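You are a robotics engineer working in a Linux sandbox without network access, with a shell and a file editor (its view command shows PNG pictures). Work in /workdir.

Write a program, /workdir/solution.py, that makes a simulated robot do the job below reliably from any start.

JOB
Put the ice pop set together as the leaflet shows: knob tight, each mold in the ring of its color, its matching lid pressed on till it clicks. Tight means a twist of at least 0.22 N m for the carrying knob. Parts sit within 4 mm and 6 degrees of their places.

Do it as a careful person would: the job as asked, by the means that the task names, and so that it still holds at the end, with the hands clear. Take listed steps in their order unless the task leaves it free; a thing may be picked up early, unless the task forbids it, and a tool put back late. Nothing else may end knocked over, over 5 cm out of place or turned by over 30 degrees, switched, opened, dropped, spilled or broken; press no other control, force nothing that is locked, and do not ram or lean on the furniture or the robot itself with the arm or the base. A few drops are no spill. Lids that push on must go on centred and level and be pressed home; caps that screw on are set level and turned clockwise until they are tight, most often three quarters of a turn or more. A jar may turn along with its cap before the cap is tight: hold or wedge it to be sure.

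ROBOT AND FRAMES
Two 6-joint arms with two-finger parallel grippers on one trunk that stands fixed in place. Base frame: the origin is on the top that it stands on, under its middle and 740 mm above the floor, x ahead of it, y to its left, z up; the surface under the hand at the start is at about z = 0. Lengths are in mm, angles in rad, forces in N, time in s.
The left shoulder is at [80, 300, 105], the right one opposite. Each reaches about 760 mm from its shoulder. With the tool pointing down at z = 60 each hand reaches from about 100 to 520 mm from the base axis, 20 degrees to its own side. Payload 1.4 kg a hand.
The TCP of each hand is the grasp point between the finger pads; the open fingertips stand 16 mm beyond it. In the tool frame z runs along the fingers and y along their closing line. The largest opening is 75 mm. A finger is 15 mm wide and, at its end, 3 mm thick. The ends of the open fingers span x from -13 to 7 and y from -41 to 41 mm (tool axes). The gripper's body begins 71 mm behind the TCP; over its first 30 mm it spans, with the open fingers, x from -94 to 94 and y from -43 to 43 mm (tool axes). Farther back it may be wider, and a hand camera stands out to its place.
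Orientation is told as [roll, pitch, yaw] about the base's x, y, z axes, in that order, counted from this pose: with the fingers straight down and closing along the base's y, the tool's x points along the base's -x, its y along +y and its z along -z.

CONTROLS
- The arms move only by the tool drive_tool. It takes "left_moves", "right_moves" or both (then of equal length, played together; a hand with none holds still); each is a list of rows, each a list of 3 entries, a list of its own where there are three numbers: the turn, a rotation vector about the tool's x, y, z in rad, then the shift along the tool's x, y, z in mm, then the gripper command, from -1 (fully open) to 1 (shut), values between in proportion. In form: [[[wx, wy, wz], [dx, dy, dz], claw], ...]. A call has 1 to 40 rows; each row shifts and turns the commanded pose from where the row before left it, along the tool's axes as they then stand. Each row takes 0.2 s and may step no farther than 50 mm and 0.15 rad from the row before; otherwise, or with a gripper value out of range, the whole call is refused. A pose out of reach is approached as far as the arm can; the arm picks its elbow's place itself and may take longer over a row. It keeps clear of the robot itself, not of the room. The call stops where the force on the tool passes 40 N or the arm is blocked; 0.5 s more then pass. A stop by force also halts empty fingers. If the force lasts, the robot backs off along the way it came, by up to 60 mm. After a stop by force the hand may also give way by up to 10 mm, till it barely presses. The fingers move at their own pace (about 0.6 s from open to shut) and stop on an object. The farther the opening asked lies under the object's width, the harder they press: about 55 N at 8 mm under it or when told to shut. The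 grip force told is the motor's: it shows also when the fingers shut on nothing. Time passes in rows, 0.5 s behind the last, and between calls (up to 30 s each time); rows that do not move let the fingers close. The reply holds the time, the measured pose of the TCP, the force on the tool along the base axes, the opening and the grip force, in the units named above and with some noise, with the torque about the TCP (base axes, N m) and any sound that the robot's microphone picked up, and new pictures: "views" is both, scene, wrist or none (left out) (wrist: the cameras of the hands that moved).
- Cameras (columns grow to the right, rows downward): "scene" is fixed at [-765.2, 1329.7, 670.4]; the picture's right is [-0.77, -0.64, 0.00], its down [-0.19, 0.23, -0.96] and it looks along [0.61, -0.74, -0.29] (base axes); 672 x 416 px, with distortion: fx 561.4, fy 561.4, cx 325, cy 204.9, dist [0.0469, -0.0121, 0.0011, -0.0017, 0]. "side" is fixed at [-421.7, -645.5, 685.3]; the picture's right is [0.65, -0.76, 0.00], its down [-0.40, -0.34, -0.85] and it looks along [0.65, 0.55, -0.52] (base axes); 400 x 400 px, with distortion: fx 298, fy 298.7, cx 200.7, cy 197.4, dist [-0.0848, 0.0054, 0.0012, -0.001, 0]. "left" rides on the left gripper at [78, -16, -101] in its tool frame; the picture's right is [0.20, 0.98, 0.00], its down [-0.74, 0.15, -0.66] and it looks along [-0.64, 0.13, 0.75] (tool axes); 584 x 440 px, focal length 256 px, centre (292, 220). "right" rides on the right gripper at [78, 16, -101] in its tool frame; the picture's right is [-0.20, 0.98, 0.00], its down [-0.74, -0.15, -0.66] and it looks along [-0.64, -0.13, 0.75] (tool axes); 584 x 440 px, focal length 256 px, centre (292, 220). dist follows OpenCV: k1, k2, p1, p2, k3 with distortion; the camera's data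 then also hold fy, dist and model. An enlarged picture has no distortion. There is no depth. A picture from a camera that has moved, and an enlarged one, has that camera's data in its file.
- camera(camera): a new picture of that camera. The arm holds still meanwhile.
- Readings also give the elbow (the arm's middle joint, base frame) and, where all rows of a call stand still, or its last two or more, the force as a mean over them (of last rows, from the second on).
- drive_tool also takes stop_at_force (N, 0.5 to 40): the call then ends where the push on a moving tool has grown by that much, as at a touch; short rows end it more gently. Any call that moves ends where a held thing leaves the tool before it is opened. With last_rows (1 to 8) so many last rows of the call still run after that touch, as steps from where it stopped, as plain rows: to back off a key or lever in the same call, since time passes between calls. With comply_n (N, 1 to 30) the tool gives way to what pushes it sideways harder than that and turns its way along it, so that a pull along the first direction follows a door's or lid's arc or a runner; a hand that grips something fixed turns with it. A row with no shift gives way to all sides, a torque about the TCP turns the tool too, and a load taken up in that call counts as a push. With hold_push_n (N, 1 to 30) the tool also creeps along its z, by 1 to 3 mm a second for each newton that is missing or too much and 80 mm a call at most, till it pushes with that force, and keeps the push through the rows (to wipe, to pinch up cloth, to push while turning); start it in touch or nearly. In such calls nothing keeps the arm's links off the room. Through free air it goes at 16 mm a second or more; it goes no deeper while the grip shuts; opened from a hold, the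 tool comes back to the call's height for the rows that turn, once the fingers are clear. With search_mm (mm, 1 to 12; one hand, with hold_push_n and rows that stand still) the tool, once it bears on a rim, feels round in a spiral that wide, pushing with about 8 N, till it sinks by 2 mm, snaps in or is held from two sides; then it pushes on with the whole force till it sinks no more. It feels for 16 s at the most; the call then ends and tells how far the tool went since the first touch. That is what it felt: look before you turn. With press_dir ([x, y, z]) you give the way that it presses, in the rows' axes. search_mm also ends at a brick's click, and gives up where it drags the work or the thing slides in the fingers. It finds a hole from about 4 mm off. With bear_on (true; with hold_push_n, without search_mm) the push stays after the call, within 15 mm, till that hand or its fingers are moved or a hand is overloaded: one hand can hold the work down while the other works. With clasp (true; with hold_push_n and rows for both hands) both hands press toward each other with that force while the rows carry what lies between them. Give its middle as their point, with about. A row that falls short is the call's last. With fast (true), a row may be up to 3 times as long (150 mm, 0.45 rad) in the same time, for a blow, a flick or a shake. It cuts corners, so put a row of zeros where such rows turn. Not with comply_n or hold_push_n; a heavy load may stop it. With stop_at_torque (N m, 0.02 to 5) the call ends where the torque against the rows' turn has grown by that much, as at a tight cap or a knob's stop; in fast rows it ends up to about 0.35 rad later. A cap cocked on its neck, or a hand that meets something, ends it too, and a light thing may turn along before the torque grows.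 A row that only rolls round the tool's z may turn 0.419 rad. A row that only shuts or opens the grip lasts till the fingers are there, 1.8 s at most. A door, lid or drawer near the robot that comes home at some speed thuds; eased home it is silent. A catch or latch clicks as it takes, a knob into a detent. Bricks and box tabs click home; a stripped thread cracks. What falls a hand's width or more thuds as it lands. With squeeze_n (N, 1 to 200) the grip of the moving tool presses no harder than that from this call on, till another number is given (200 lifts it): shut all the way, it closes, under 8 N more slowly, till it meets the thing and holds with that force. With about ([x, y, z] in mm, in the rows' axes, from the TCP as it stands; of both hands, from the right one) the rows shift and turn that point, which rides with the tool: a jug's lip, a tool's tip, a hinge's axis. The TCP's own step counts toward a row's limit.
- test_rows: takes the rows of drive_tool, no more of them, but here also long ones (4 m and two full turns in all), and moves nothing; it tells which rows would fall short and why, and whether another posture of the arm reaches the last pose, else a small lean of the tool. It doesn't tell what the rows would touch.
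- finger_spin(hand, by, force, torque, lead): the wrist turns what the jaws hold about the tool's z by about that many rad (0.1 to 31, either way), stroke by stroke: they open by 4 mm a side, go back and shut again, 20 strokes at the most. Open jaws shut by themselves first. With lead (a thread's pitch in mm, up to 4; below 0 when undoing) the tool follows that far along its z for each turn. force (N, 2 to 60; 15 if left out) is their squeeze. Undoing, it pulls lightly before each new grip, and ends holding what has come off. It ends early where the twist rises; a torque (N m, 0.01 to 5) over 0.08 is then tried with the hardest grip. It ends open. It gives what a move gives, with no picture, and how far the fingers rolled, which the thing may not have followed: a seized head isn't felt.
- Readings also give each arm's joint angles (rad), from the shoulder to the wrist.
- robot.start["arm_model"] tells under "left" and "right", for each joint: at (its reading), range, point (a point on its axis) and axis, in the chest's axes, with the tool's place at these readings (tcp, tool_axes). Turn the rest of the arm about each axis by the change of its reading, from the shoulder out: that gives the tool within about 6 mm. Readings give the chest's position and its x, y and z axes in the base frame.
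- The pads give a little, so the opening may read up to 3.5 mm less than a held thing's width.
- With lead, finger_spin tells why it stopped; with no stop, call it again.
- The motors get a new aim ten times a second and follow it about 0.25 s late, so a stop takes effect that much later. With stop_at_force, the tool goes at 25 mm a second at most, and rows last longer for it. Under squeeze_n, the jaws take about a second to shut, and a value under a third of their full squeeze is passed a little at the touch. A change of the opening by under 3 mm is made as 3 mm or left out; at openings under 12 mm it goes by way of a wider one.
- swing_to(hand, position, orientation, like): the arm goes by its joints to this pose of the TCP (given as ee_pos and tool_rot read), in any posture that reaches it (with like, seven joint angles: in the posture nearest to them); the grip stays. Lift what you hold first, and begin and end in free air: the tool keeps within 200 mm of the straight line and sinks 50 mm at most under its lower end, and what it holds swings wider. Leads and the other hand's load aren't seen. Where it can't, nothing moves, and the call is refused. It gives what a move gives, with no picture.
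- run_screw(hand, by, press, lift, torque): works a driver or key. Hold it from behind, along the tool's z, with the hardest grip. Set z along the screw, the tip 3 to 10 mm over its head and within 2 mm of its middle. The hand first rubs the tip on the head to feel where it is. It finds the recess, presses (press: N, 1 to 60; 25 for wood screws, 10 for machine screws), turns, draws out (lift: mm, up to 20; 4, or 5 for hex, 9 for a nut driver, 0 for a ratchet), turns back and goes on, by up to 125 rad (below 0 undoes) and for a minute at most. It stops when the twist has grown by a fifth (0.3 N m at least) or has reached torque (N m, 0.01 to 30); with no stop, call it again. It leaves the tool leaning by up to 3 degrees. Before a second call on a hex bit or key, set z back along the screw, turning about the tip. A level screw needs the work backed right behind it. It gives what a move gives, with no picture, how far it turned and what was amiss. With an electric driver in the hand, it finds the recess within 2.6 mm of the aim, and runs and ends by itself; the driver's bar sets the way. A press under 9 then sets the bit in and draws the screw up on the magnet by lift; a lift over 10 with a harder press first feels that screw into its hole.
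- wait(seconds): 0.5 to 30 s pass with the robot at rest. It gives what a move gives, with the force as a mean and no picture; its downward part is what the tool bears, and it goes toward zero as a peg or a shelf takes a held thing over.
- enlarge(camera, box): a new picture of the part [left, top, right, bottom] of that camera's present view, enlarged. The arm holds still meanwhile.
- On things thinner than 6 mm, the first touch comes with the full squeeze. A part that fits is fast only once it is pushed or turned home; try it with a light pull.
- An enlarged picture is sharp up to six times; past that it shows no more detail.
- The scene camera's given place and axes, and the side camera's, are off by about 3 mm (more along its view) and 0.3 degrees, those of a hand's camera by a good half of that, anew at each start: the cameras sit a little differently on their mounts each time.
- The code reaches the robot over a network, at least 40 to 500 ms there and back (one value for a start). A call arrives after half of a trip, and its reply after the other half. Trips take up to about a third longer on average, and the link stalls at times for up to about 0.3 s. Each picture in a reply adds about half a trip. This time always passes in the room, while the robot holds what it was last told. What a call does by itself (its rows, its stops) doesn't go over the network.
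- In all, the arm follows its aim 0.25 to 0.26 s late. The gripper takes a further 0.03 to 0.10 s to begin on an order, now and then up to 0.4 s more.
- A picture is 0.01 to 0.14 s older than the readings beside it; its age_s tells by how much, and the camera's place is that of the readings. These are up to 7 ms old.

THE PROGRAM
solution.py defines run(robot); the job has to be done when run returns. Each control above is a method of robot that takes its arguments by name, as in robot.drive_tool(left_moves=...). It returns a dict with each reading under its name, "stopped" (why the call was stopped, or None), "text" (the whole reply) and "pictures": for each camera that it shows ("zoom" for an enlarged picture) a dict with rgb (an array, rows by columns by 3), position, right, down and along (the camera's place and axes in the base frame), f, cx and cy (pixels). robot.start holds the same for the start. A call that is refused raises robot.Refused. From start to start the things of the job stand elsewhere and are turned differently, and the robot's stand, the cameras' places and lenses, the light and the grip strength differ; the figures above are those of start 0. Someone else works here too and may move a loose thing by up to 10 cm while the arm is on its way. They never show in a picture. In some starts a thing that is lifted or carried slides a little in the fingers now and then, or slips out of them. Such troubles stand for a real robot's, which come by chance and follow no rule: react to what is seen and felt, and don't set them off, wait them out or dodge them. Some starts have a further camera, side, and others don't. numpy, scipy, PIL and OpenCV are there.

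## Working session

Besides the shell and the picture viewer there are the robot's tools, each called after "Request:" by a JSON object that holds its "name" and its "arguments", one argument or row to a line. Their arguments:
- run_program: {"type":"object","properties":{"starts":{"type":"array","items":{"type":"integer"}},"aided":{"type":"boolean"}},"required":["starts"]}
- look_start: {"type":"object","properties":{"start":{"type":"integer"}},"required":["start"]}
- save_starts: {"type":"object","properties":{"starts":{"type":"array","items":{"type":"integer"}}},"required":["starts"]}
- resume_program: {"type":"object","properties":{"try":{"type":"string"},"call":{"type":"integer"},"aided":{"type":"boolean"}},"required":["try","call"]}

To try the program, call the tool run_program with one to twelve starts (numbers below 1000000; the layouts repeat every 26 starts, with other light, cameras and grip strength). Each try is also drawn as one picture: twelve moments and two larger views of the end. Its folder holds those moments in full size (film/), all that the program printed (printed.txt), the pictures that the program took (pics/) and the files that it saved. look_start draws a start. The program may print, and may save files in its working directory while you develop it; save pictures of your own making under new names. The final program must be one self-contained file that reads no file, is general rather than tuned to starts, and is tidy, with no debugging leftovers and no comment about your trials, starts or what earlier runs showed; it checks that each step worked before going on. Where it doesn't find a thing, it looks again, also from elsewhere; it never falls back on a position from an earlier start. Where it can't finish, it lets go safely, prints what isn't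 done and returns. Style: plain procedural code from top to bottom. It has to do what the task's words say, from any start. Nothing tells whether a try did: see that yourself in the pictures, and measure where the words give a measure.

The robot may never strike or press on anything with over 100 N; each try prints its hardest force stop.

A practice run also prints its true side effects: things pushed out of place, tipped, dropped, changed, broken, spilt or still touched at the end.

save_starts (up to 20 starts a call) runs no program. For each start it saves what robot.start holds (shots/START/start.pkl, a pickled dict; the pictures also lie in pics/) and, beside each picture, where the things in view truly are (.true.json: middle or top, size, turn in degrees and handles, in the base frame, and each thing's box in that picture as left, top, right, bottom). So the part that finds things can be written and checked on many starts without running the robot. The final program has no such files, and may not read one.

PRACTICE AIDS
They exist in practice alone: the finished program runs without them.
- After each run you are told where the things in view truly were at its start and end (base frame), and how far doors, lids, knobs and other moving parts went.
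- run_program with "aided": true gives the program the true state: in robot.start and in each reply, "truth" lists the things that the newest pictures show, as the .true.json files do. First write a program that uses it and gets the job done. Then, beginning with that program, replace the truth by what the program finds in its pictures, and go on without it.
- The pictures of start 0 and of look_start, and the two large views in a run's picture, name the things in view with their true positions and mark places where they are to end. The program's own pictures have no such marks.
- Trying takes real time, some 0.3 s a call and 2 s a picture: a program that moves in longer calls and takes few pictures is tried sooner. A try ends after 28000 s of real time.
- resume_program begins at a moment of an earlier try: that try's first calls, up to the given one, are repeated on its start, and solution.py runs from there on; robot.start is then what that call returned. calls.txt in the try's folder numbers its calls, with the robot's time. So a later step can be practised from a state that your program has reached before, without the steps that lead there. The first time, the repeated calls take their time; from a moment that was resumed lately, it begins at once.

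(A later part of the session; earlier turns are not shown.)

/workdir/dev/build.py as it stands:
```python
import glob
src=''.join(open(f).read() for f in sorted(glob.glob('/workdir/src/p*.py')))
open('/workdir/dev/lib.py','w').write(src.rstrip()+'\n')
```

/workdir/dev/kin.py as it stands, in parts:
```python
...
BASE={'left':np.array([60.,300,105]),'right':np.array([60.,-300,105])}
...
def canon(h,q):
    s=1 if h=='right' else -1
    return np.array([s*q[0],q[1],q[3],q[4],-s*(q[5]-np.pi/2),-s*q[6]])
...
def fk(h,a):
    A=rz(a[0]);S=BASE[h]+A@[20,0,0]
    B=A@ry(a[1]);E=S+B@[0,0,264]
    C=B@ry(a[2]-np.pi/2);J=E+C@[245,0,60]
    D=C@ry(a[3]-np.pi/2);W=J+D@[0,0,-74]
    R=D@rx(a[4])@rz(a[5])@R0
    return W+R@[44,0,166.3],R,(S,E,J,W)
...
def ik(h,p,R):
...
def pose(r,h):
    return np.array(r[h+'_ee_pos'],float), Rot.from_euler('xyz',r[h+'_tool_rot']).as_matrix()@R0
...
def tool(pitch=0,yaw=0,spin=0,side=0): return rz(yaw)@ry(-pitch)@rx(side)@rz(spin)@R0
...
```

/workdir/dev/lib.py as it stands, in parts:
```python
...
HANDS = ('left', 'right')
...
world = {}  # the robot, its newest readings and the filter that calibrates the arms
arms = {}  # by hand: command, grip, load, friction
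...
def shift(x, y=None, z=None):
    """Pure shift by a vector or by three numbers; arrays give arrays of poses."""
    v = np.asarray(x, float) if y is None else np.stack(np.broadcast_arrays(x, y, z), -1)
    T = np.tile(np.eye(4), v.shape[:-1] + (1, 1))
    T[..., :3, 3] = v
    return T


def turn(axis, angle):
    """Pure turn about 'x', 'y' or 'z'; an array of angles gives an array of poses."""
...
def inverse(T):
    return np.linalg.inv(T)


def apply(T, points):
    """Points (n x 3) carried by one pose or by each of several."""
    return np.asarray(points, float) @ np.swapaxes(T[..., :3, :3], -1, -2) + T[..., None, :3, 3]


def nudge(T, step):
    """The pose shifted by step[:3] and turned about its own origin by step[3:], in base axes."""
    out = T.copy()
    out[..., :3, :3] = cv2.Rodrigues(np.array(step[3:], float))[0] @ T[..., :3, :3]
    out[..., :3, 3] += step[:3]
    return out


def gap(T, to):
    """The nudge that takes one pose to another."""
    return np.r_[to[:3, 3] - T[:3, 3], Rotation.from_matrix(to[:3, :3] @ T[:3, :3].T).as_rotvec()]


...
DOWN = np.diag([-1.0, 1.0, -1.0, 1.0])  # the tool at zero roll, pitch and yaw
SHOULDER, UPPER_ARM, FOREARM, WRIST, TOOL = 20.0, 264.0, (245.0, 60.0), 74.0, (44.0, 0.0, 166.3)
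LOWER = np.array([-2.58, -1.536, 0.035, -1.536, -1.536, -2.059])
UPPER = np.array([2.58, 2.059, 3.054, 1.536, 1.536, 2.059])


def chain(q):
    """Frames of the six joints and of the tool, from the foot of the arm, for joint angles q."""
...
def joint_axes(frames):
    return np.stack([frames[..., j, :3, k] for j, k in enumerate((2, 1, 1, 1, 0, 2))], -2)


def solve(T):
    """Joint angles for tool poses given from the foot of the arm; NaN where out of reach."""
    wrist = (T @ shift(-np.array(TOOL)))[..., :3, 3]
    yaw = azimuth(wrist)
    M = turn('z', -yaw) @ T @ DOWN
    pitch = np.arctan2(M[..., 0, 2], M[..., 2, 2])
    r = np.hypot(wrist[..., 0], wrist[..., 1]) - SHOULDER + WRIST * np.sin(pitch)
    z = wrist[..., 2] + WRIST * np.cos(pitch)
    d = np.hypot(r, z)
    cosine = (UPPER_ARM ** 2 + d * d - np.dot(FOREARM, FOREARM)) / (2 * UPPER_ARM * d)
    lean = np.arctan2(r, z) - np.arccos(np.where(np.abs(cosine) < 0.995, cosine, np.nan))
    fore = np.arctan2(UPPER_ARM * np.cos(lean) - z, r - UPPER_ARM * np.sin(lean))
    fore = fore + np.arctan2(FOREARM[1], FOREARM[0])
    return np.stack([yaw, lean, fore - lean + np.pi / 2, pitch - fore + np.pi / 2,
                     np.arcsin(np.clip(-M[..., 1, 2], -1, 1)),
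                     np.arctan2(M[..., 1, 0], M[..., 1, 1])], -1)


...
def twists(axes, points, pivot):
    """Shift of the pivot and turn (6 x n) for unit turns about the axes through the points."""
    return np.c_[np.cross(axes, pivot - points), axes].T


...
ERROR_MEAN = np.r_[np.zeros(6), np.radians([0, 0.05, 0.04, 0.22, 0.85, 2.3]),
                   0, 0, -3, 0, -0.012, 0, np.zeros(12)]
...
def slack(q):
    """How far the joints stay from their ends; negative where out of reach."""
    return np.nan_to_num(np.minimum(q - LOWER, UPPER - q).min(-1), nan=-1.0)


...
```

View /workdir/v/m.png

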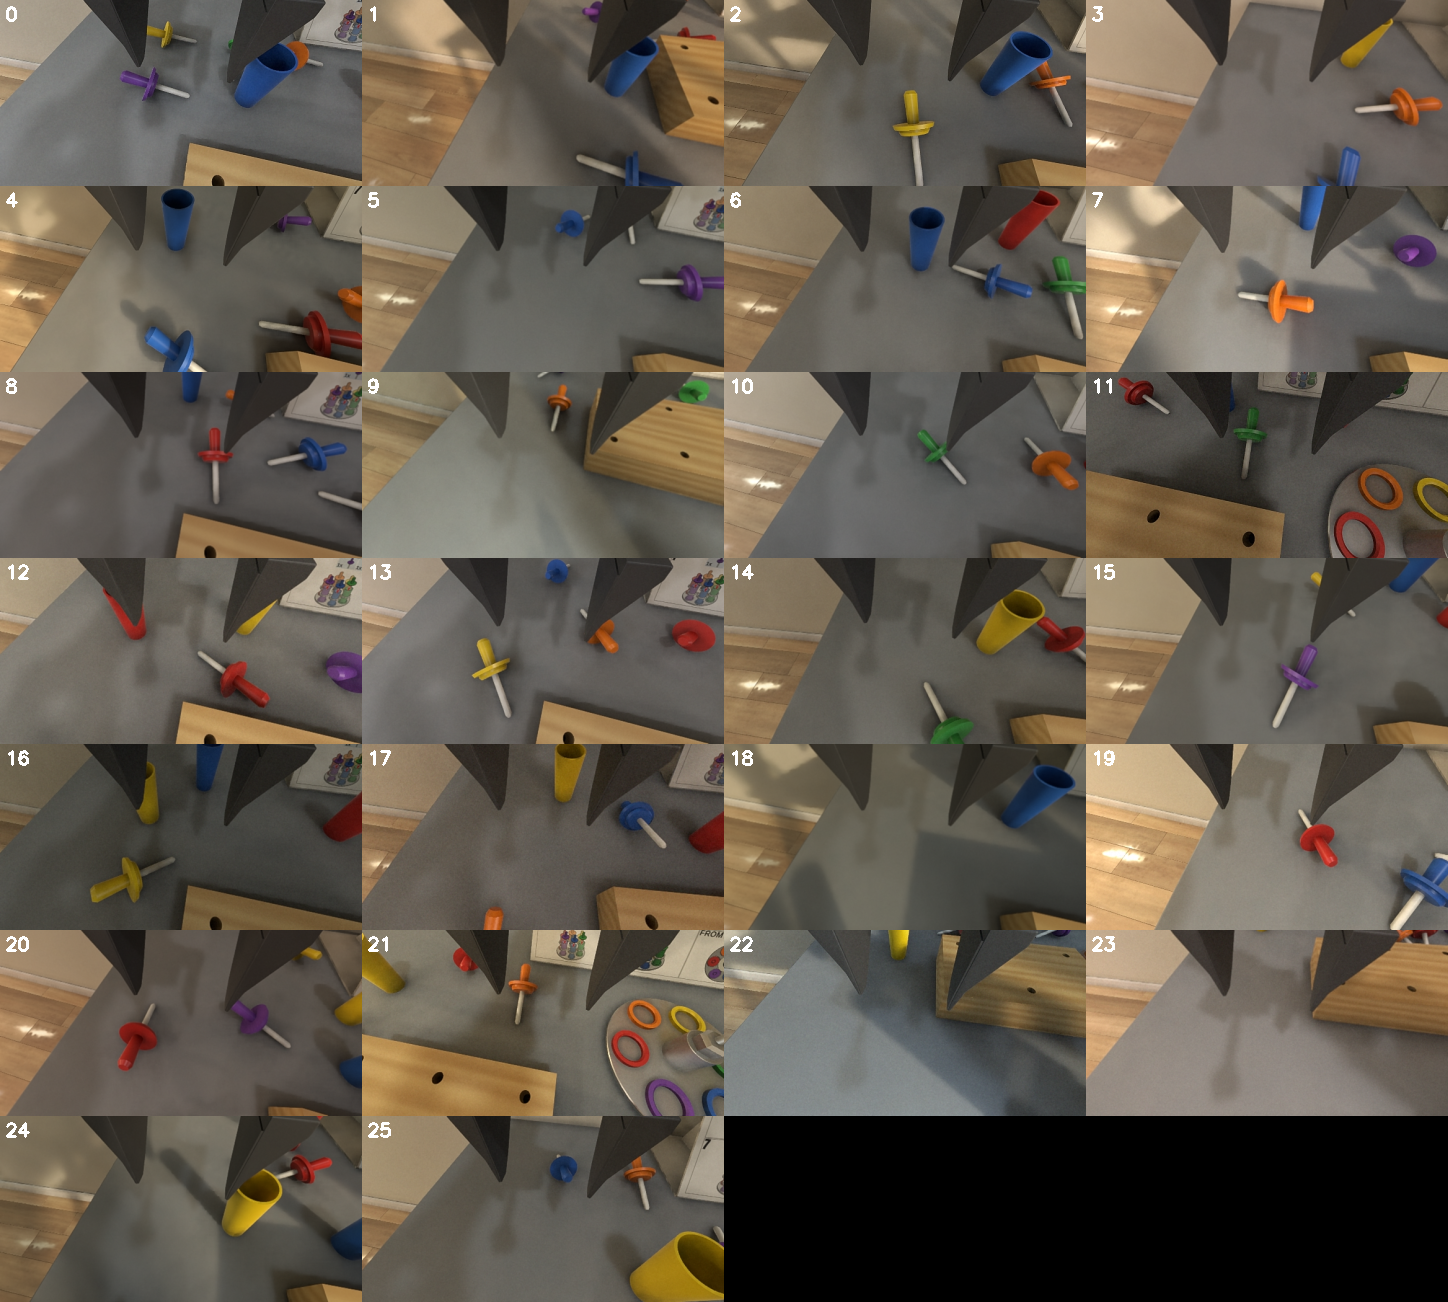

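View /workdir/v/m2.png

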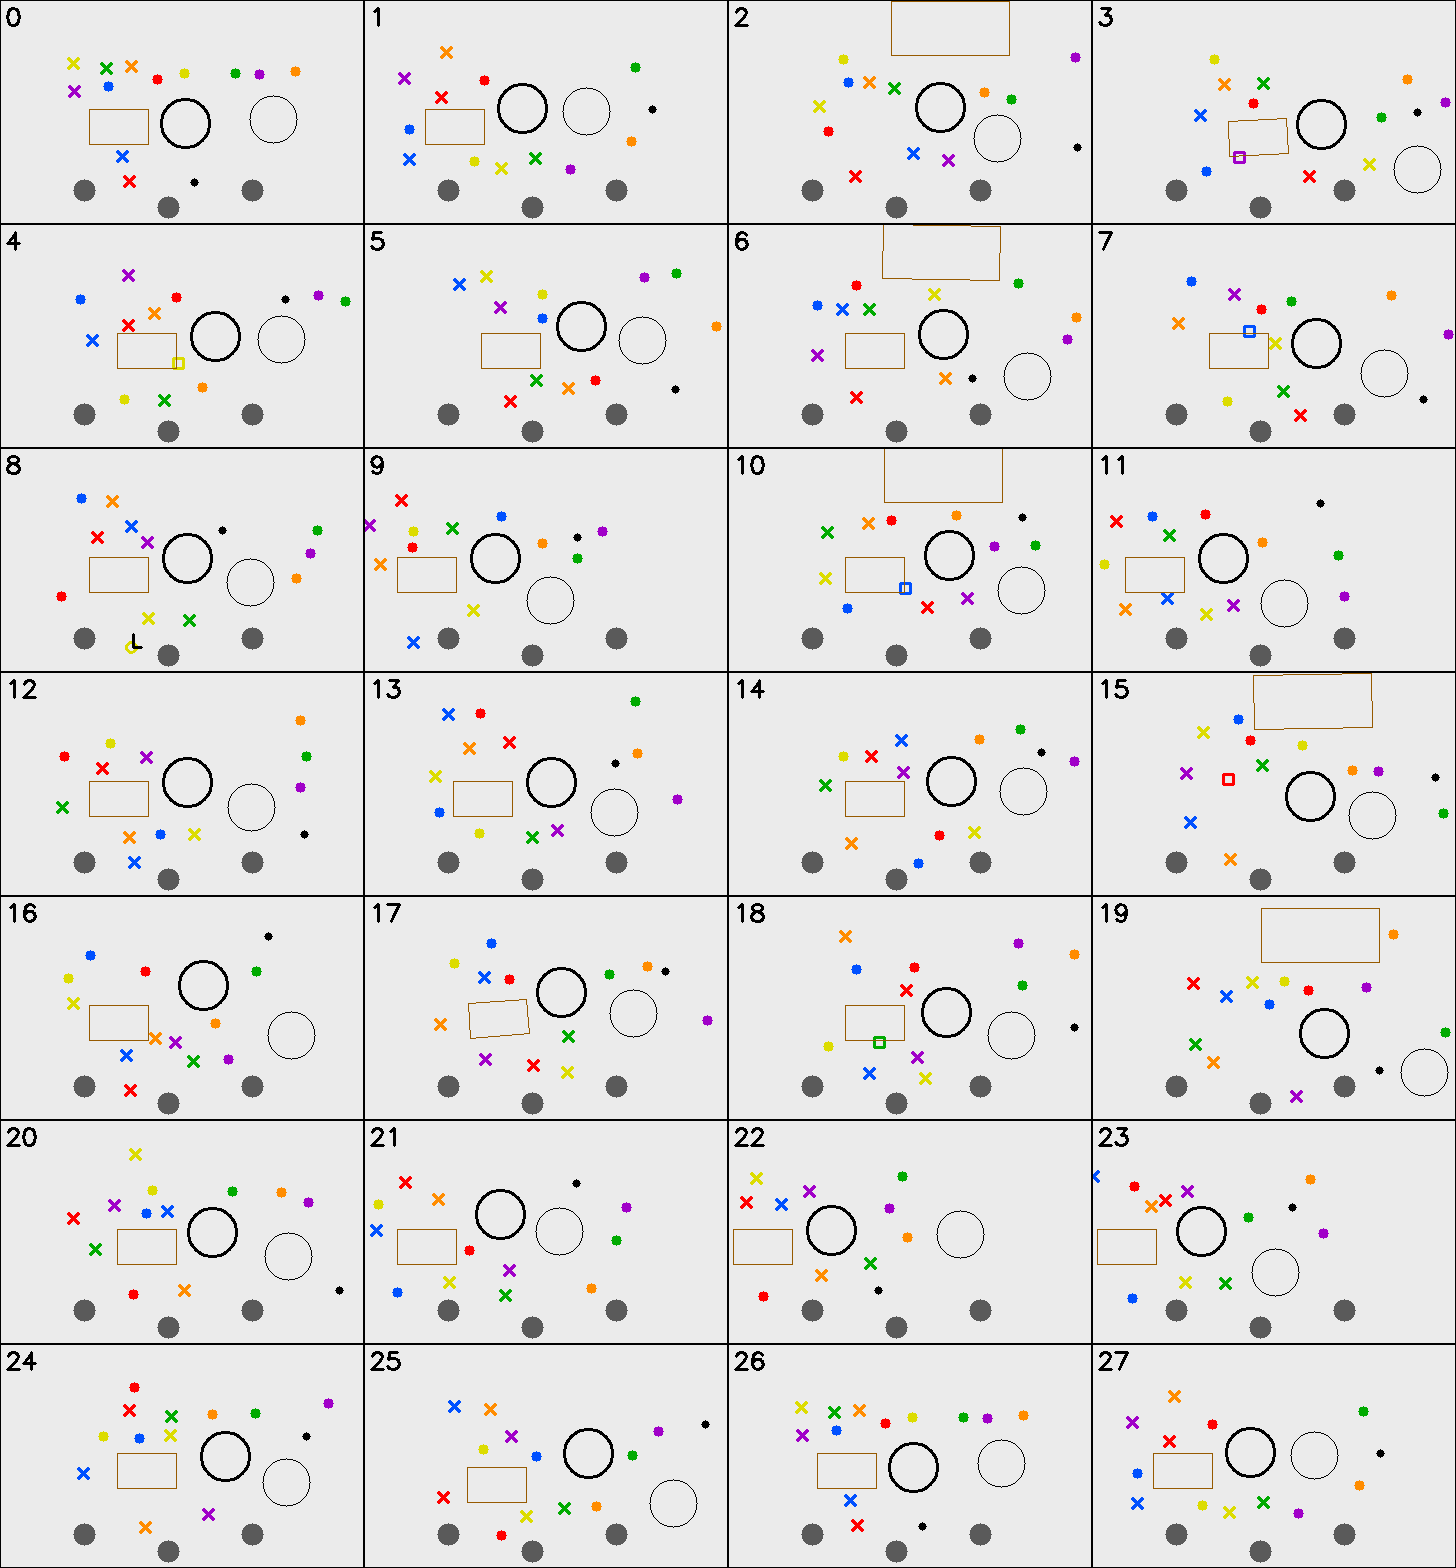

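```bash
cd /workdir && python - <<'EOF'
import pickle,sys
sys.path.insert(0,'dev')
import kin,numpy as np
np.set_printoptions(precision=3,suppress=True,linewidth=200)
s=pickle.load(open('shots/3/start.pkl','rb'))
print([k for k in s]);print(s['arm_model']['left']);print({k:v for k,v in s['pictures']['left'].items() if k!='rgb'})
for i in range(26):
    s=pickle.load(open(f'shots/{i}/start.pkl','rb'))
    print(i,s['chest position'],[ (kin.fk(h,kin.canon(h,s[h+'_joint angles']))[0]-s[h+'_ee_pos']) for h in('left','right')],s['left_ee_pos'],s['arm_model']['left']['joints'][0]['point'] if 'joints' in s['arm_model']['left'] else '')
L=pickle.load(open('runs/010_start12/log.pkl','rb'))
for t,r in L:
    if t in('b','p','up','push'): print(t,r['right_ee_pos'],r['right_joint angles'],r['right_wrist_force'],r['right_wrist_torque'])
print(L[-1][1]['text'])
EOF
cat runs/010_start12/calls.txt | tail -22 | cut -c1-200
```

```text
['stopped', 'text', 'clock', 'left_ee_pos', 'left_tool_rot', 'left_wrist_force', 'left_wrist_torque', 'left_opening', 'left_finger_force', 'left_joint angles', 'left_elbow', 'right_ee_pos', 'right_tool_rot', 'right_wrist_force', 'right_wrist_torque', 'right_opening', 'right_finger_force', 'right_joint angles', 'right_elbow', 'chest position', 'chest axes', 'pictures', 'arm_model']
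{'at': [0.0082, 0.44087, 0.0, 1.31196, 1.39975, 1.56242, 0.01239], 'range': [[-2.58309, 3.01942], [-1.53589, 2.05949], [0.0, 0.0], [0.03491, 3.05433], [-1.53589, 1.53589], [0.03491, 3.10669], [-2.05949, 2.05949]], 'point': [[60.0, 300.0, -40.9], [80.0, 299.8, 0.0], [80.0, 299.8, 0.0], [192.6, 298.9, 238.8], [444.4, 296.8, 253.5], [483.1, 296.5, 179.0], [443.2, 296.5, 144.2]], 'axis': [[0.0, 0.0, -1.0], [0.0083, 1.0, 0.0], [0.0, 0.0, 0.0], [0.0083, 1.0, 0.0], [0.0083, 1.0, 0.0], [0.9999, -0.0083, -0.011], [0.0111, 0.0083, 0.9999]], 'slides': [False, False, False, False, False, False, False], 'tcp': [397.8, 295.3, 13.7], 'tool_axes': [[-0.9999, -0.0041, 0.0111], [-0.0042, 1.0, -0.0083], [-0.0111, -0.0083, -0.9999]]}
{'position': array([321.5, 278.6, 220.9]), 'right': array([-0.206,  0.979, -0.007]), 'down': array([0.745, 0.161, 0.647]), 'along': array([ 0.635,  0.128, -0.762]), 'f': 255.9, 'cx': 292.0, 'cy': 220.0, 'age_s': 0.036}
0 [-0.1, -0.0, 105.1] [array([-0.501, -0.089, -0.506]), array([-0.096, -0.363, -0.098])] [395.9, 295.5, 113.0] 
1 [0.1, 0.0, 105.0] [array([ 0.138,  0.48 , -0.088]), array([-0.192,  0.476, -0.541])] [217.8, 515.2, 127.5] 
2 [-0.1, 0.1, 105.1] [array([-0.137,  0.173, -0.332]), array([-0.071,  0.527, -0.153])] [396.1, 294.9, 109.2] 
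3 [-0.1, 0.1, 104.9] [array([-0.05 , -0.231, -0.234]), array([0.016, 0.155, 0.32 ])] [397.8, 295.2, 118.5] 
4 [0.0, -0.1, 104.9] [array([ 0.127, -0.078, -0.13 ]), array([-0.21 ,  0.301, -0.424])] [397.9, 294.8, 112.1] 
5 [0.1, -0.0, 105.0] [array([-0.161,  0.176, -0.205]), array([0.388, 0.064, 0.304])] [397.2, 294.8, 113.5] 
6 [0.1, -0.1, 105.1] [array([ 0.34 , -0.019, -0.149]), array([0.46 , 0.045, 0.009])] [394.8, 295.1, 113.2] 
7 [-0.1, -0.2, 105.0] [array([ 0.258, -0.092, -0.243]), array([-0.262,  0.485, -0.294])] [396.8, 295.4, 112.9] 
8 [-0.2, -0.0, 104.9] [array([0.155, 0.076, 0.061]), array([-0.673,  0.207,  0.155])] [396.9, 294.9, 112.6] 
9 [-0.1, 0.1, 104.9] [array([-0.437, -0.444, -0.352]), array([-0.081,  0.123,  0.098])] [185.8, 531.2, 127.5] 
10 [0.1, 0.1, 105.2] [array([ 0.045, -0.327, -0.198]), array([0.008, 0.182, 0.4  ])] [396.8, 295.1, 124.4] 
11 [-0.0, 0.0, 105.0] [array([ 0.161,  0.098, -0.025]), array([-0.042, -0.028, -0.016])] [398.0, 295.0, 103.8] 
12 [-0.2, -0.1, 105.0] [array([-0.047,  0.114, -0.2  ]), array([-0.031, -0.11 ,  0.362])] [396.4, 295.0, 112.5] 
13 [-0.0, 0.0, 105.0] [array([-0.221,  0.337, -0.224]), array([-0.057,  0.304, -0.067])] [397.6, 295.1, 116.5] 
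14 [-0.0, 0.1, 105.1] [array([0.028, 0.015, 0.03 ]), array([ 0.19 , -0.183,  0.361])] [398.6, 295.7, 115.0] 
15 [-0.1, -0.0, 104.9] [array([ 0.019,  0.02 , -0.336]), array([ 0.094, -0.147,  0.163])] [398.0, 295.7, 112.8] 
16 [0.2, -0.1, 105.0] [array([-0.299,  0.01 , -0.291]), array([-0.262, -0.568,  0.01 ])] [397.1, 295.3, 113.5] 
17 [-0.1, 0.0, 105.2] [array([ 0.304,  0.032, -0.1  ]), array([ 0.017, -0.107, -0.27 ])] [397.7, 295.6, 113.2] 
18 [0.0, 0.0, 105.0] [array([-0.225,  0.247,  0.19 ]), array([ 0.303,  0.061, -0.169])] [396.8, 294.4, 112.7] 
19 [-0.1, -0.0, 105.0] [array([0.214, 0.049, 0.068]), array([ 0.122, -0.262,  0.242])] [398.5, 295.0, 112.7] 
20 [0.0, -0.1, 105.0] [array([0.116, 0.155, 0.002]), array([ 0.118,  0.109, -0.197])] [397.9, 294.9, 112.6] 
21 [0.1, -0.1, 105.0] [array([-0.248, -0.095,  0.187]), array([ 0.22 ,  0.307, -0.152])] [397.6, 295.2, 123.8] 
22 [0.0, 0.0, 104.9] [array([-0.174,  0.05 ,  0.012]), array([ 0.237,  0.325, -0.09 ])] [188.1, 629.6, 111.1] 
23 [-0.0, 0.2, 105.0] [array([ 0.088,  0.006, -0.266]), array([-0.064, -0.037, -0.142])] [188.8, 629.6, 110.3] 
24 [0.1, -0.1, 105.1] [array([ 0.043, -0.214, -0.022]), array([-0.267,  0.096, -0.148])] [395.9, 295.2, 109.9] 
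25 [0.2, 0.1, 105.0] [array([ 0.191, -0.224,  0.137]), array([-0.164,  0.185,  0.241])] [399.1, 295.6, 120.0] 
b [440.5, -299.0, 34.8] [0.003, 0.302, 0.0, 1.84, 0.642, 1.573, 0.005] [-0.4, -0.3, 0.8] [0.0, 0.0, -0.01]
p [441.1, -299.3, 24.3] [0.002, 0.318, 0.0, 1.862, 0.602, 1.573, 0.003] [-0.6, 0.6, 1.1] [0.03, 0.01, -0.03]
p [440.7, -299.3, 15.0] [0.002, 0.33, 0.0, 1.885, 0.567, 1.573, 0.003] [-1.8, 0.0, 6.2] [-0.03, 0.02, -0.02]
p [440.8, -299.2, 14.5] [0.002, 0.332, 0.0, 1.887, 0.565, 1.573, 0.003] [-1.9, 0.8, 12.0] [-0.02, 0.08, 0.01]
p [440.6, -299.4, 13.9] [0.002, 0.325, 0.0, 1.899, 0.552, 1.573, 0.003] [-5.9, 0.0, 19.4] [-0.03, 0.12, -0.02]
p [440.5, -299.4, 13.3] [0.002, 0.319, 0.0, 1.909, 0.536, 1.573, 0.003] [-8.5, 0.3, 24.9] [0.02, 0.18, 0.0]
up [437.3, -299.4, 25.8] [0.002, 0.314, 0.0, 1.857, 0.625, 1.573, 0.003] [-0.1, 1.3, -0.8] [0.01, -0.03, -0.02]
up [435.0, -299.6, 25.4] [0.002, 0.321, 0.0, 1.848, 0.646, 1.573, 0.003] [-0.3, -0.5, -1.2] [-0.02, 0.0, -0.01]
push [440.6, -299.5, 13.9] [0.002, 0.323, 0.0, 1.902, 0.548, 1.573, 0.003] [-4.9, 0.6, 19.6] [-0.01, 0.12, 0.02]
up [440.2, -299.7, 15.0] [0.0, 0.321, 0.0, 1.901, 0.55, 1.573, 0.003] [-3.5, 0.1, 6.9] [-0.01, -0.03, -0.02]
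up [436.9, -299.6, 54.4] [0.002, 0.29, 0.0, 1.77, 0.75, 1.573, 0.003] [0.3, 0.4, -0.5] [0.0, -0.01, -0.03]
clock: 49.2
left_ee_pos: [330.3, 328.6, 249.7]
left_tool_rot: [0.002, -0.605, -0.009]
left_wrist_force: [0.4, -0.2, -0.6]
left_mean force: [-0.04, -0.13, -0.31]
left_wrist_torque: [0.03, -0.02, -0.01]
left_opening: 74.9
left_finger_force: 0.1
left_joint angles: [-0.134, -0.281, 0.0, 1.623, 1.197, 1.491, -0.119]
left_elbow: [7.0, 292.9, 359.1]
right_ee_pos: [436.9, -299.6, 54.4]
right_tool_rot: [0.0, -0.332, -0.003]
right_wrist_force: [0.3, 0.4, -0.5]
right_mean force: [0.25, 0.04, -1.31]
right_wrist_torque: [0.0, -0.01, -0.03]
right_opening: 0.0
right_finger_force: 35.4
right_joint angles: [0.002, 0.29, 0.0, 1.77, 0.75, 1.573, 0.003]
right_elbow: [156.0, -300.1, 358.0]
right joints allow a turn about the tool's z of: [2.094, -2.094]
chest position: [-0.2, -0.1, 105.0]
chest axes: [[1.0, 0.0, 0.0], [0.0, 1.0, 0.0], [0.0, 0.0, 1.0]]
20 19.2 s wait
21 19.4 s enlarge
22 20.8 s swing_to
23 21.9 s wait
24 22.0 s enlarge
25 23.4 s swing_to
26 24.6 s swing_to
27 25.6 s swing_to
28 27.2 s drive_tool
29 28.8 s drive_tool
30 30.4 s drive_tool
31 32.1 s drive_tool
32 33.7 s drive_tool
33 35.3 s drive_tool
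34 37.1 s drive_tool
35 39.1 s drive_tool
36 40.3 s drive_tool
37 41.7 s drive_tool
38 45.2 s drive_tool
39 46.4 s drive_tool
40 47.8 s drive_tool
41 49.2 s drive_tool
```

```bash
cd /workdir && python - <<'EOF'
import pickle,sys
sys.path.insert(0,'dev')
from lib import *
import kin
np.set_printoptions(precision=3,suppress=True,linewidth=200)
L=pickle.load(open('runs/010_start12/log.pkl','rb'))
z=30
for t,r in L:
    if t in('b','p'):
        qc=kin.ik('right',np.array([440,-300,z]),kin.tool(.35));p,R=kin.pose(r,'right');q=kin.ik('right',p,R)
        fr=shift(kin.BASE['right'])@chain(q);J=twists(joint_axes(fr),fr[:6,:3,3],p)
        tau=-J.T@np.r_[np.array(r['right_wrist_force'])/1000,r['right_wrist_torque']]
        print(z,(qc-q)*1000,tau,tau/(qc-q));z-=12
EOF
```

```text
30 [-2.85  12.305  1.952 -4.261  1.709  4.539] [ 0.124  0.26   0.096 -0.062  0.053 -0.004] [-43.422  21.15   49.426  14.454  31.196  -0.854]
18 [ -2.02   12.865   7.609 -10.477   1.416   3.763] [-0.199  0.339  0.098 -0.106 -0.117  0.065] [ 98.536  26.347  12.893  10.124 -82.909  17.271]
6 [ -2.071  19.21   10.711 -19.925   1.786   4.745] [ 0.019  2.054  1.075 -0.183  0.035  0.008] [ -9.051 106.94  100.377   9.197  19.612   1.663]
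-6 [ -2.297  38.282  34.654 -62.939   1.514   4.022] [-0.316  4.078  2.576 -0.015 -0.118  0.019] [137.626 106.519  74.326   0.233 -77.852   4.618]
-18 [ -1.758  64.735  47.356 -96.093   1.345   3.51 ] [ 0.016  6.338  3.222 -0.666  0.035  0.007] [-9.36  97.908 68.035  6.926 25.76   2.09 ]
-30 [  -1.775   94.907   54.726 -124.636    1.383    3.513] [-0.119  8.017  3.82  -1.045 -0.069  0.02 ] [ 67.184  84.473  69.809   8.387 -50.139   5.593]
```

```bash
cd /workdir && python - <<'EOF'
import re
s=open('src/p1_geometry.py').read()
s=s.replace("LOWER = np.array([-2.58, -1.536, 0.035, -1.536, -1.536, -2.059])","LOWER = np.array([-2.58, -1.536, 0.45, -1.536, -1.536, -2.059])")
s=s.replace('''"""Joint angles for tool poses given from the foot of the arm; NaN where out of reach."""''','''"""Joint angles for tool poses given from the foot of the arm; see slack for their reach."""''')
s=s.replace("np.arccos(np.where(np.abs(cosine) < 0.995, cosine, np.nan))","np.arccos(np.clip(cosine, -1, 1))")
s=s.replace("return np.nan_to_num(np.minimum(q - LOWER, UPPER - q).min(-1), nan=-1.0)","return np.minimum(q - LOWER, UPPER - q).min(-1)")
s=s.replace("UPPER = np.array([2.58, 2.059, 3.054, 1.536, 1.536, 2.059])\n","UPPER = np.array([2.58, 2.059, 3.054, 1.536, 1.536, 2.059])\nSTIFFNESS = np.array([80.0, 80, 80, 10, 10, 10])  # N m per rad\n")
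s=s.replace('''def apply(T, points):''','''def pose_of(rotation, position):
    T = shift(position)
    T[:3, :3] = rotation.as_matrix()
    return T


def apply(T, points):''')
open('src/p1_geometry.py','w').write(s)
s=open('src/p2_shapes.py').read()
s=re.sub(r"FINGER = np.array.*\n","FINGER = np.array([(16, -8, 7, 3), (0, -16, 7, 7), (-25, -34, 7, 14), (-45, -54, 7, 21),\n                   (-66, -92, 8, 30)], float)\n",s)
open('src/p2_shapes.py','w').write(s)
EOF
cat > src/p3_motion.py <<'EOF'
# ---------------------------------------------------------------- motion

WIDE = 75.0
FRICTION = np.array([5.0, 9, 11, 9, 7, 8]) * 1e-3  # how far each joint trails its command


class Trouble(Exception):
    """A step didn't work."""


def read_pose(reply, hand):
    rotation = Rotation.from_euler('xyz', reply[f'{hand}_tool_rot'])
    return pose_of(rotation, reply[f'{hand}_ee_pos']) @ DOWN


def picture_pose(picture):
    axes = np.column_stack([picture['right'], picture['down'], picture['along']])
    return pose_of(Rotation.from_matrix(axes), picture['position'])


def note(reply):
    for hand, arm in arms.items():
        arm['q'] = solve(inverse(arm['foot']) @ read_pose(reply, hand))
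        arm['opening'] = reply[f'{hand}_opening']
        arm['force'] = np.array(reply.get(f'{hand}_mean force', reply[f'{hand}_wrist_force']), float)
    return reply


def read_tool(hand, q):
    """The tool's pose as the robot reckons it from joint angles."""
    return arms[hand]['foot'] @ chain(q)[..., 6, :, :]


def between(a, b, count):
    """Steps from a to b that start and end softly."""
    share = (1 - np.cos(np.linspace(0, np.pi, count + 1)[1:])) / 2
    return a + share[:, None] * (b - a)


def rows_through(hand, commands):
    """Rows that take the commanded pose through these joint angles."""
    arm, rows = arms[hand], []
    T = read_tool(hand, arm['command'])
    for goal in read_tool(hand, commands):
        whole = gap(T, goal)
        count = int(max(np.linalg.norm(whole[:3]) / 48, np.linalg.norm(whole[3:]) / 0.145)) + 1
        for _ in range(count):
            step = whole.reshape(2, 3) @ T[:3, :3] / count
            rows.append([step[1].tolist(), step[0].tolist(), arm['claw']])
            T = nudge(T, whole / count)
    return rows


def command(hand, commands, **options):
    """Send the motors through these joint angles. Returns the last reply."""
    rows = rows_through(hand, np.array(commands))
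    for first in range(0, len(rows), 40):
        moves = {f'{hand}_moves': rows[first:first + 40]}
        reply = note(world['robot'].drive_tool(**moves, **options))
        if reply['stopped']:
            arms[hand].update(command=arms[hand]['q'], adrift=True)
            return reply
    arms[hand]['command'] = commands[-1]
    return reply


def with_lead(hand, path):
    """Commands that make the joints follow a path in spite of their friction."""
    arm = arms[hand]
    lead, last, commands = arm['command'] - arm['q'], arm['q'], []
    for q in path:
        moved = np.abs(q - last) > 1e-3
        lead = np.where(moved, np.where(q > last, *arm['lead']), lead)
        last = np.where(moved, q, last)
        commands.append(np.clip(q + lead, LOWER, UPPER))
    return commands


def follow(hand, path):
    """Move along joint angles through free air, and learn the joints' friction from it."""
    arm = arms[hand]
    before = arm['q'] if len(path) < 4 else path[-4]
    reply = command(hand, with_lead(hand, path))
    if reply['stopped']:
        raise Trouble(f'the {hand} arm was stopped: {reply["stopped"]}')
    trail = np.clip(arm['command'] - arm['q'], -0.035, 0.035)
    for lead, way in zip(arm['lead'], (1, -1)):
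        ran = (path[-1] - before) * way > 2e-3
        lead[ran] += 0.5 * (trail - lead)[ran]


def steps_for(hand, a, b, pace=1.0):
    """How many rows a move between two postures takes."""
    d = gap(read_tool(hand, a), read_tool(hand, b))
    need = max(np.linalg.norm(d[:3]) / 36, np.linalg.norm(d[3:]) / 0.1, np.abs(b - a).max() / 0.1)
    return int(need / pace) + 2


def path_through(hand, postures, pace=1.0):
    """Rows' worth of joint angles from the present posture through the given ones."""
    corners = [arms[hand]['q'], *postures]
    return np.vstack([between(a, b, steps_for(hand, a, b, pace)) for a, b in zip(corners, corners[1:])])


def resync(hand):
    """After a stop the command is only roughly known; a swing to the present pose sets it anew."""
    arm = arms[hand]
    q = np.clip(arm['q'], LOWER + 0.03, UPPER - 0.03)
    T = read_tool(hand, q)
    angles = Rotation.from_matrix((T @ DOWN)[:3, :3]).as_euler('xyz')
    try:
        note(world['robot'].swing_to(hand=hand, position=T[:3, 3].tolist(), orientation=angles.tolist()))
        arm.update(command=q, adrift=False)
    except world['robot'].Refused:
        pass


def wake_up(robot):
    """Set up what is known at the start."""
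    start = robot.start
    world.update(robot=robot, errors=np.tile(ERROR_MEAN, (2, 1)))
    for hand in HANDS:
        axis = np.array(start['arm_model'][hand]['point'][0]) * (1, 1, 0)
        base = shift(axis + np.round(start['chest position']))
        q = solve(inverse(base) @ read_pose(start, hand))
        mount = inverse(read_pose(start, hand)) @ picture_pose(start['pictures'][hand])
        arms[hand] = dict(foot=base, mount=mount, q_seen=q, command=q, adrift=True, claw=-1.0,
                          lead=np.array([FRICTION, -FRICTION]), holds=None)
    note(start)


EOF
python dev/build.py && cat > solution.py <<'EOF'
import sys,pickle; sys.path.insert(0,'/workdir/dev')
from lib import *
np.set_printoptions(precision=1,suppress=True,linewidth=200)
def post(hand,yaw,r,z,pitch):
    return solve(turn('z',yaw)@shift(r,0,z-105)@turn('y',-pitch)@DOWN)
def run(robot):
    wake_up(robot);LOG=[('start',robot.start)]
    def go(h,q):
        follow(h,path_through(h,[q]));a=arms[h]
        print(h,round(slack(q),2),gap(read_tool(h,a['q']),read_tool(h,q))[:3],(q-a['q'])*1e3,(a['command']-a['q'])*1e3)
    def pic(h):
        r=robot.camera(camera=h);LOG.append((h,r['pictures'][h],dict((k,dict(q=arms[k]['q'],opening=arms[k]['opening'])) for k in HANDS)))
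    for h,s in zip(HANDS,(1,-1)):
        y=arms[h]['q'][0]
        go(h,post(h,y,310,270,.45));resync(h);go(h,post(h,1.4*s,260,270,.35))
    for h,s in zip(HANDS,(1,-1)):
        arms[h]['claw']=1.0 if h=='left' else -1.0
        for y in (1.,.3,-.4,-1.0):
            go(h,post(h,y*s,300,290,.45));pic(h)
        for y in (-1.5,-.7,.2,1.2):
            go(h,post(h,y*s,190,230,.12));pic(h)
        go(h,post(h,1.4*s,260,270,.35))
    print(arms['left']['lead']*1e3,arms['right']['lead']*1e3)
    pickle.dump(LOG,open('log.pkl','wb'))
EOF
python - <<'EOF'
import sys;sys.path.insert(0,'/workdir')
from solution import *
np.set_printoptions(precision=2)
for a in((310,270,.45),(260,270,.35),(300,290,.45),(190,230,.12),(190,260,.2),(250,330,.5)):
    q=post('left',0,*a);print(a,q,slack(q),chain(q)[:,:3,3][[2,3,4]]+[0,0,105])
EOF
```

```text
(310, 270, 0.45) [ 0.    0.05  1.19  1.45 -0.    0.  ] 0.08193498011479461 [[ 33.21   0.   368.67]
 [245.1    0.   505.52]
 [277.28   0.   438.88]]
(260, 270, 0.35) [ 0.   -0.04  1.25  1.58 -0.    0.  ] -0.042541952651520276 [[ 10.46   0.   368.83]
 [218.93   0.   510.82]
 [244.31   0.   441.31]]
(300, 290, 0.45) [ 0.    0.07  1.07  1.55 -0.    0.  ] -0.017039411487136835 [[ 37.77   0.   368.4 ]
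 [235.1    0.   525.52]
 [267.28   0.   458.88]]
(190, 230, 0.12) [ 0.   -0.16  1.53  1.65 -0.    0.  ] -0.11859145455114617 [[-22.87   0.   365.5 ]
 [204.92   0.   473.84]
 [213.78   0.   400.37]]
(190, 260, 0.2) [ 0.   -0.17  1.4   1.71 -0.    0.  ] -0.17882812773769552 [[-25.02   0.   365.13]
 [185.38   0.   504.25]
 [200.08   0.   431.73]]
(250, 330, 0.5) [ 0.   -0.03  0.97  1.7  -0.    0.  ] -0.16666811801965054 [[ 11.15   0.   368.85]
 [173.41   0.   561.98]
 [208.89   0.   497.04]]
```

```bash
cd /workdir && python - <<'EOF'
import sys;sys.path.insert(0,'/workdir')
from solution import *
np.set_printoptions(precision=0)
for th in(0,.15,.3,.45,.6,.75):
  for q1 in(-.4,-.2,0,.2):
    q=np.array([0,q1,1.66-th-q1,1.48,0,0]);T=shift(0,0,105)@chain(q)[6];c=apply(T,[[78,0,-101]])[0]
    print(th,q1,T[[0,2],3],c[[0,2]],'ground',c[0]+c[2]*np.tan(th+np.radians([-1,29,45,60])))
EOF
```

```text
0 -0.4 [123. 146.] [ 45. 247.] ground [ 40. 181. 291. 472.]
0 -0.2 [173. 161.] [ 95. 262.] ground [ 91. 240. 357. 549.]
0 0 [226. 167.] [148. 267.] ground [143. 296. 415. 611.]
0 0.2 [278. 161.] [200. 262.] ground [195. 345. 462. 654.]
0.15 -0.4 [151. 179.] [ 59. 267.] ground [ 94. 264. 420. 739.]
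0.15 -0.2 [201. 194.] [109. 282.] ground [147. 326. 492. 829.]
0.15 0 [254. 200.] [161. 288.] ground [200. 383. 551. 895.]
0.15 0.2 [306. 194.] [214. 282.] ground [251. 431. 597. 934.]
0.3 -0.4 [174. 216.] [ 69. 289.] ground [ 153.  370.  617. 1339.]
0.3 -0.2 [224. 231.] [119. 304.] ground [ 208.  437.  697. 1458.]
0.3 0 [276. 236.] [172. 310.] ground [ 262.  495.  759. 1534.]
0.3 0.2 [329. 231.] [224. 304.] ground [ 313.  542.  801. 1563.]
0.45 -0.4 [191. 255.] [ 76. 312.] ground [ 220.  519.  972. 4311.]
0.45 -0.2 [241. 271.] [127. 328.] ground [ 278.  591. 1067. 4572.]
0.45 0 [293. 276.] [179. 333.] ground [ 333.  651. 1135. 4696.]
0.45 0.2 [346. 271.] [232. 328.] ground [ 383.  696. 1172. 4677.]
0.6 -0.4 [201. 297.] [ 80. 336.] ground [  301.   751.  1873. -4314.]
0.6 -0.2 [252. 313.] [130. 352.] ground [  362.   832.  2007. -4468.]
0.6 0 [304. 318.] [183. 357.] ground [  418.   895.  2087. -4484.]
0.6 0.2 [357. 313.] [235. 352.] ground [  467.   937.  2112. -4363.]
0.75 -0.4 [206. 340.] [ 80. 361.] ground [  404.  1188. 10269. -1487.]
0.75 -0.2 [256. 356.] [130. 376.] ground [  469.  1287. 10759. -1504.]
0.75 0 [309. 361.] [183. 382.] ground [  526.  1355. 10960. -1474.]
0.75 0.2 [361. 356.] [235. 376.] ground [  574.  1392. 10864. -1399.]
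```

```bash
cd /workdir && cat > solution.py <<'EOF'
import sys,pickle; sys.path.insert(0,'/workdir/dev')
from lib import *
np.set_printoptions(precision=1,suppress=True,linewidth=200)
def post(yaw,lean,pitch,roll=0):
    return np.array([yaw,lean,np.pi-1.48-pitch-lean,1.48,0,roll])
def run(robot):
    wake_up(robot);LOG=[('start',robot.start)]
    def go(h,q):
        follow(h,path_through(h,[q]));a=arms[h]
        print(h,round(slack(q),2),gap(read_tool(h,a['q']),read_tool(h,q))[:3],(q-a['q'])*1e3,(a['command']-a['q'])*1e3)
    def pic(h):
        r=robot.camera(camera=h);LOG.append((h,r['pictures'][h],dict((k,dict(q=arms[k]['q'],opening=arms[k]['opening'])) for k in HANDS)))
    for h,s in zip(HANDS,(1,-1)):
        y=arms[h]['q'][0]
        go(h,post(y,.1,.45));resync(h);go(h,post(1.5*s,-.2,.45))
    for h,s in zip(HANDS,(1,-1)):
        arms[h]['claw']=1.0
        for y in (1.,.3,-.4,-1.0):
            go(h,post(y*s,0.05,.38));pic(h)
        for y in (-1.45,-.7,.2,1.2):
            go(h,post(y*s,-.25,.13));pic(h)
        go(h,post(1.5*s,-.2,.45))
    print(arms['left']['lead']*1e3,arms['right']['lead']*1e3)
    pickle.dump(LOG,open('log.pkl','wb'))
EOF
```

```text
(no output)
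```

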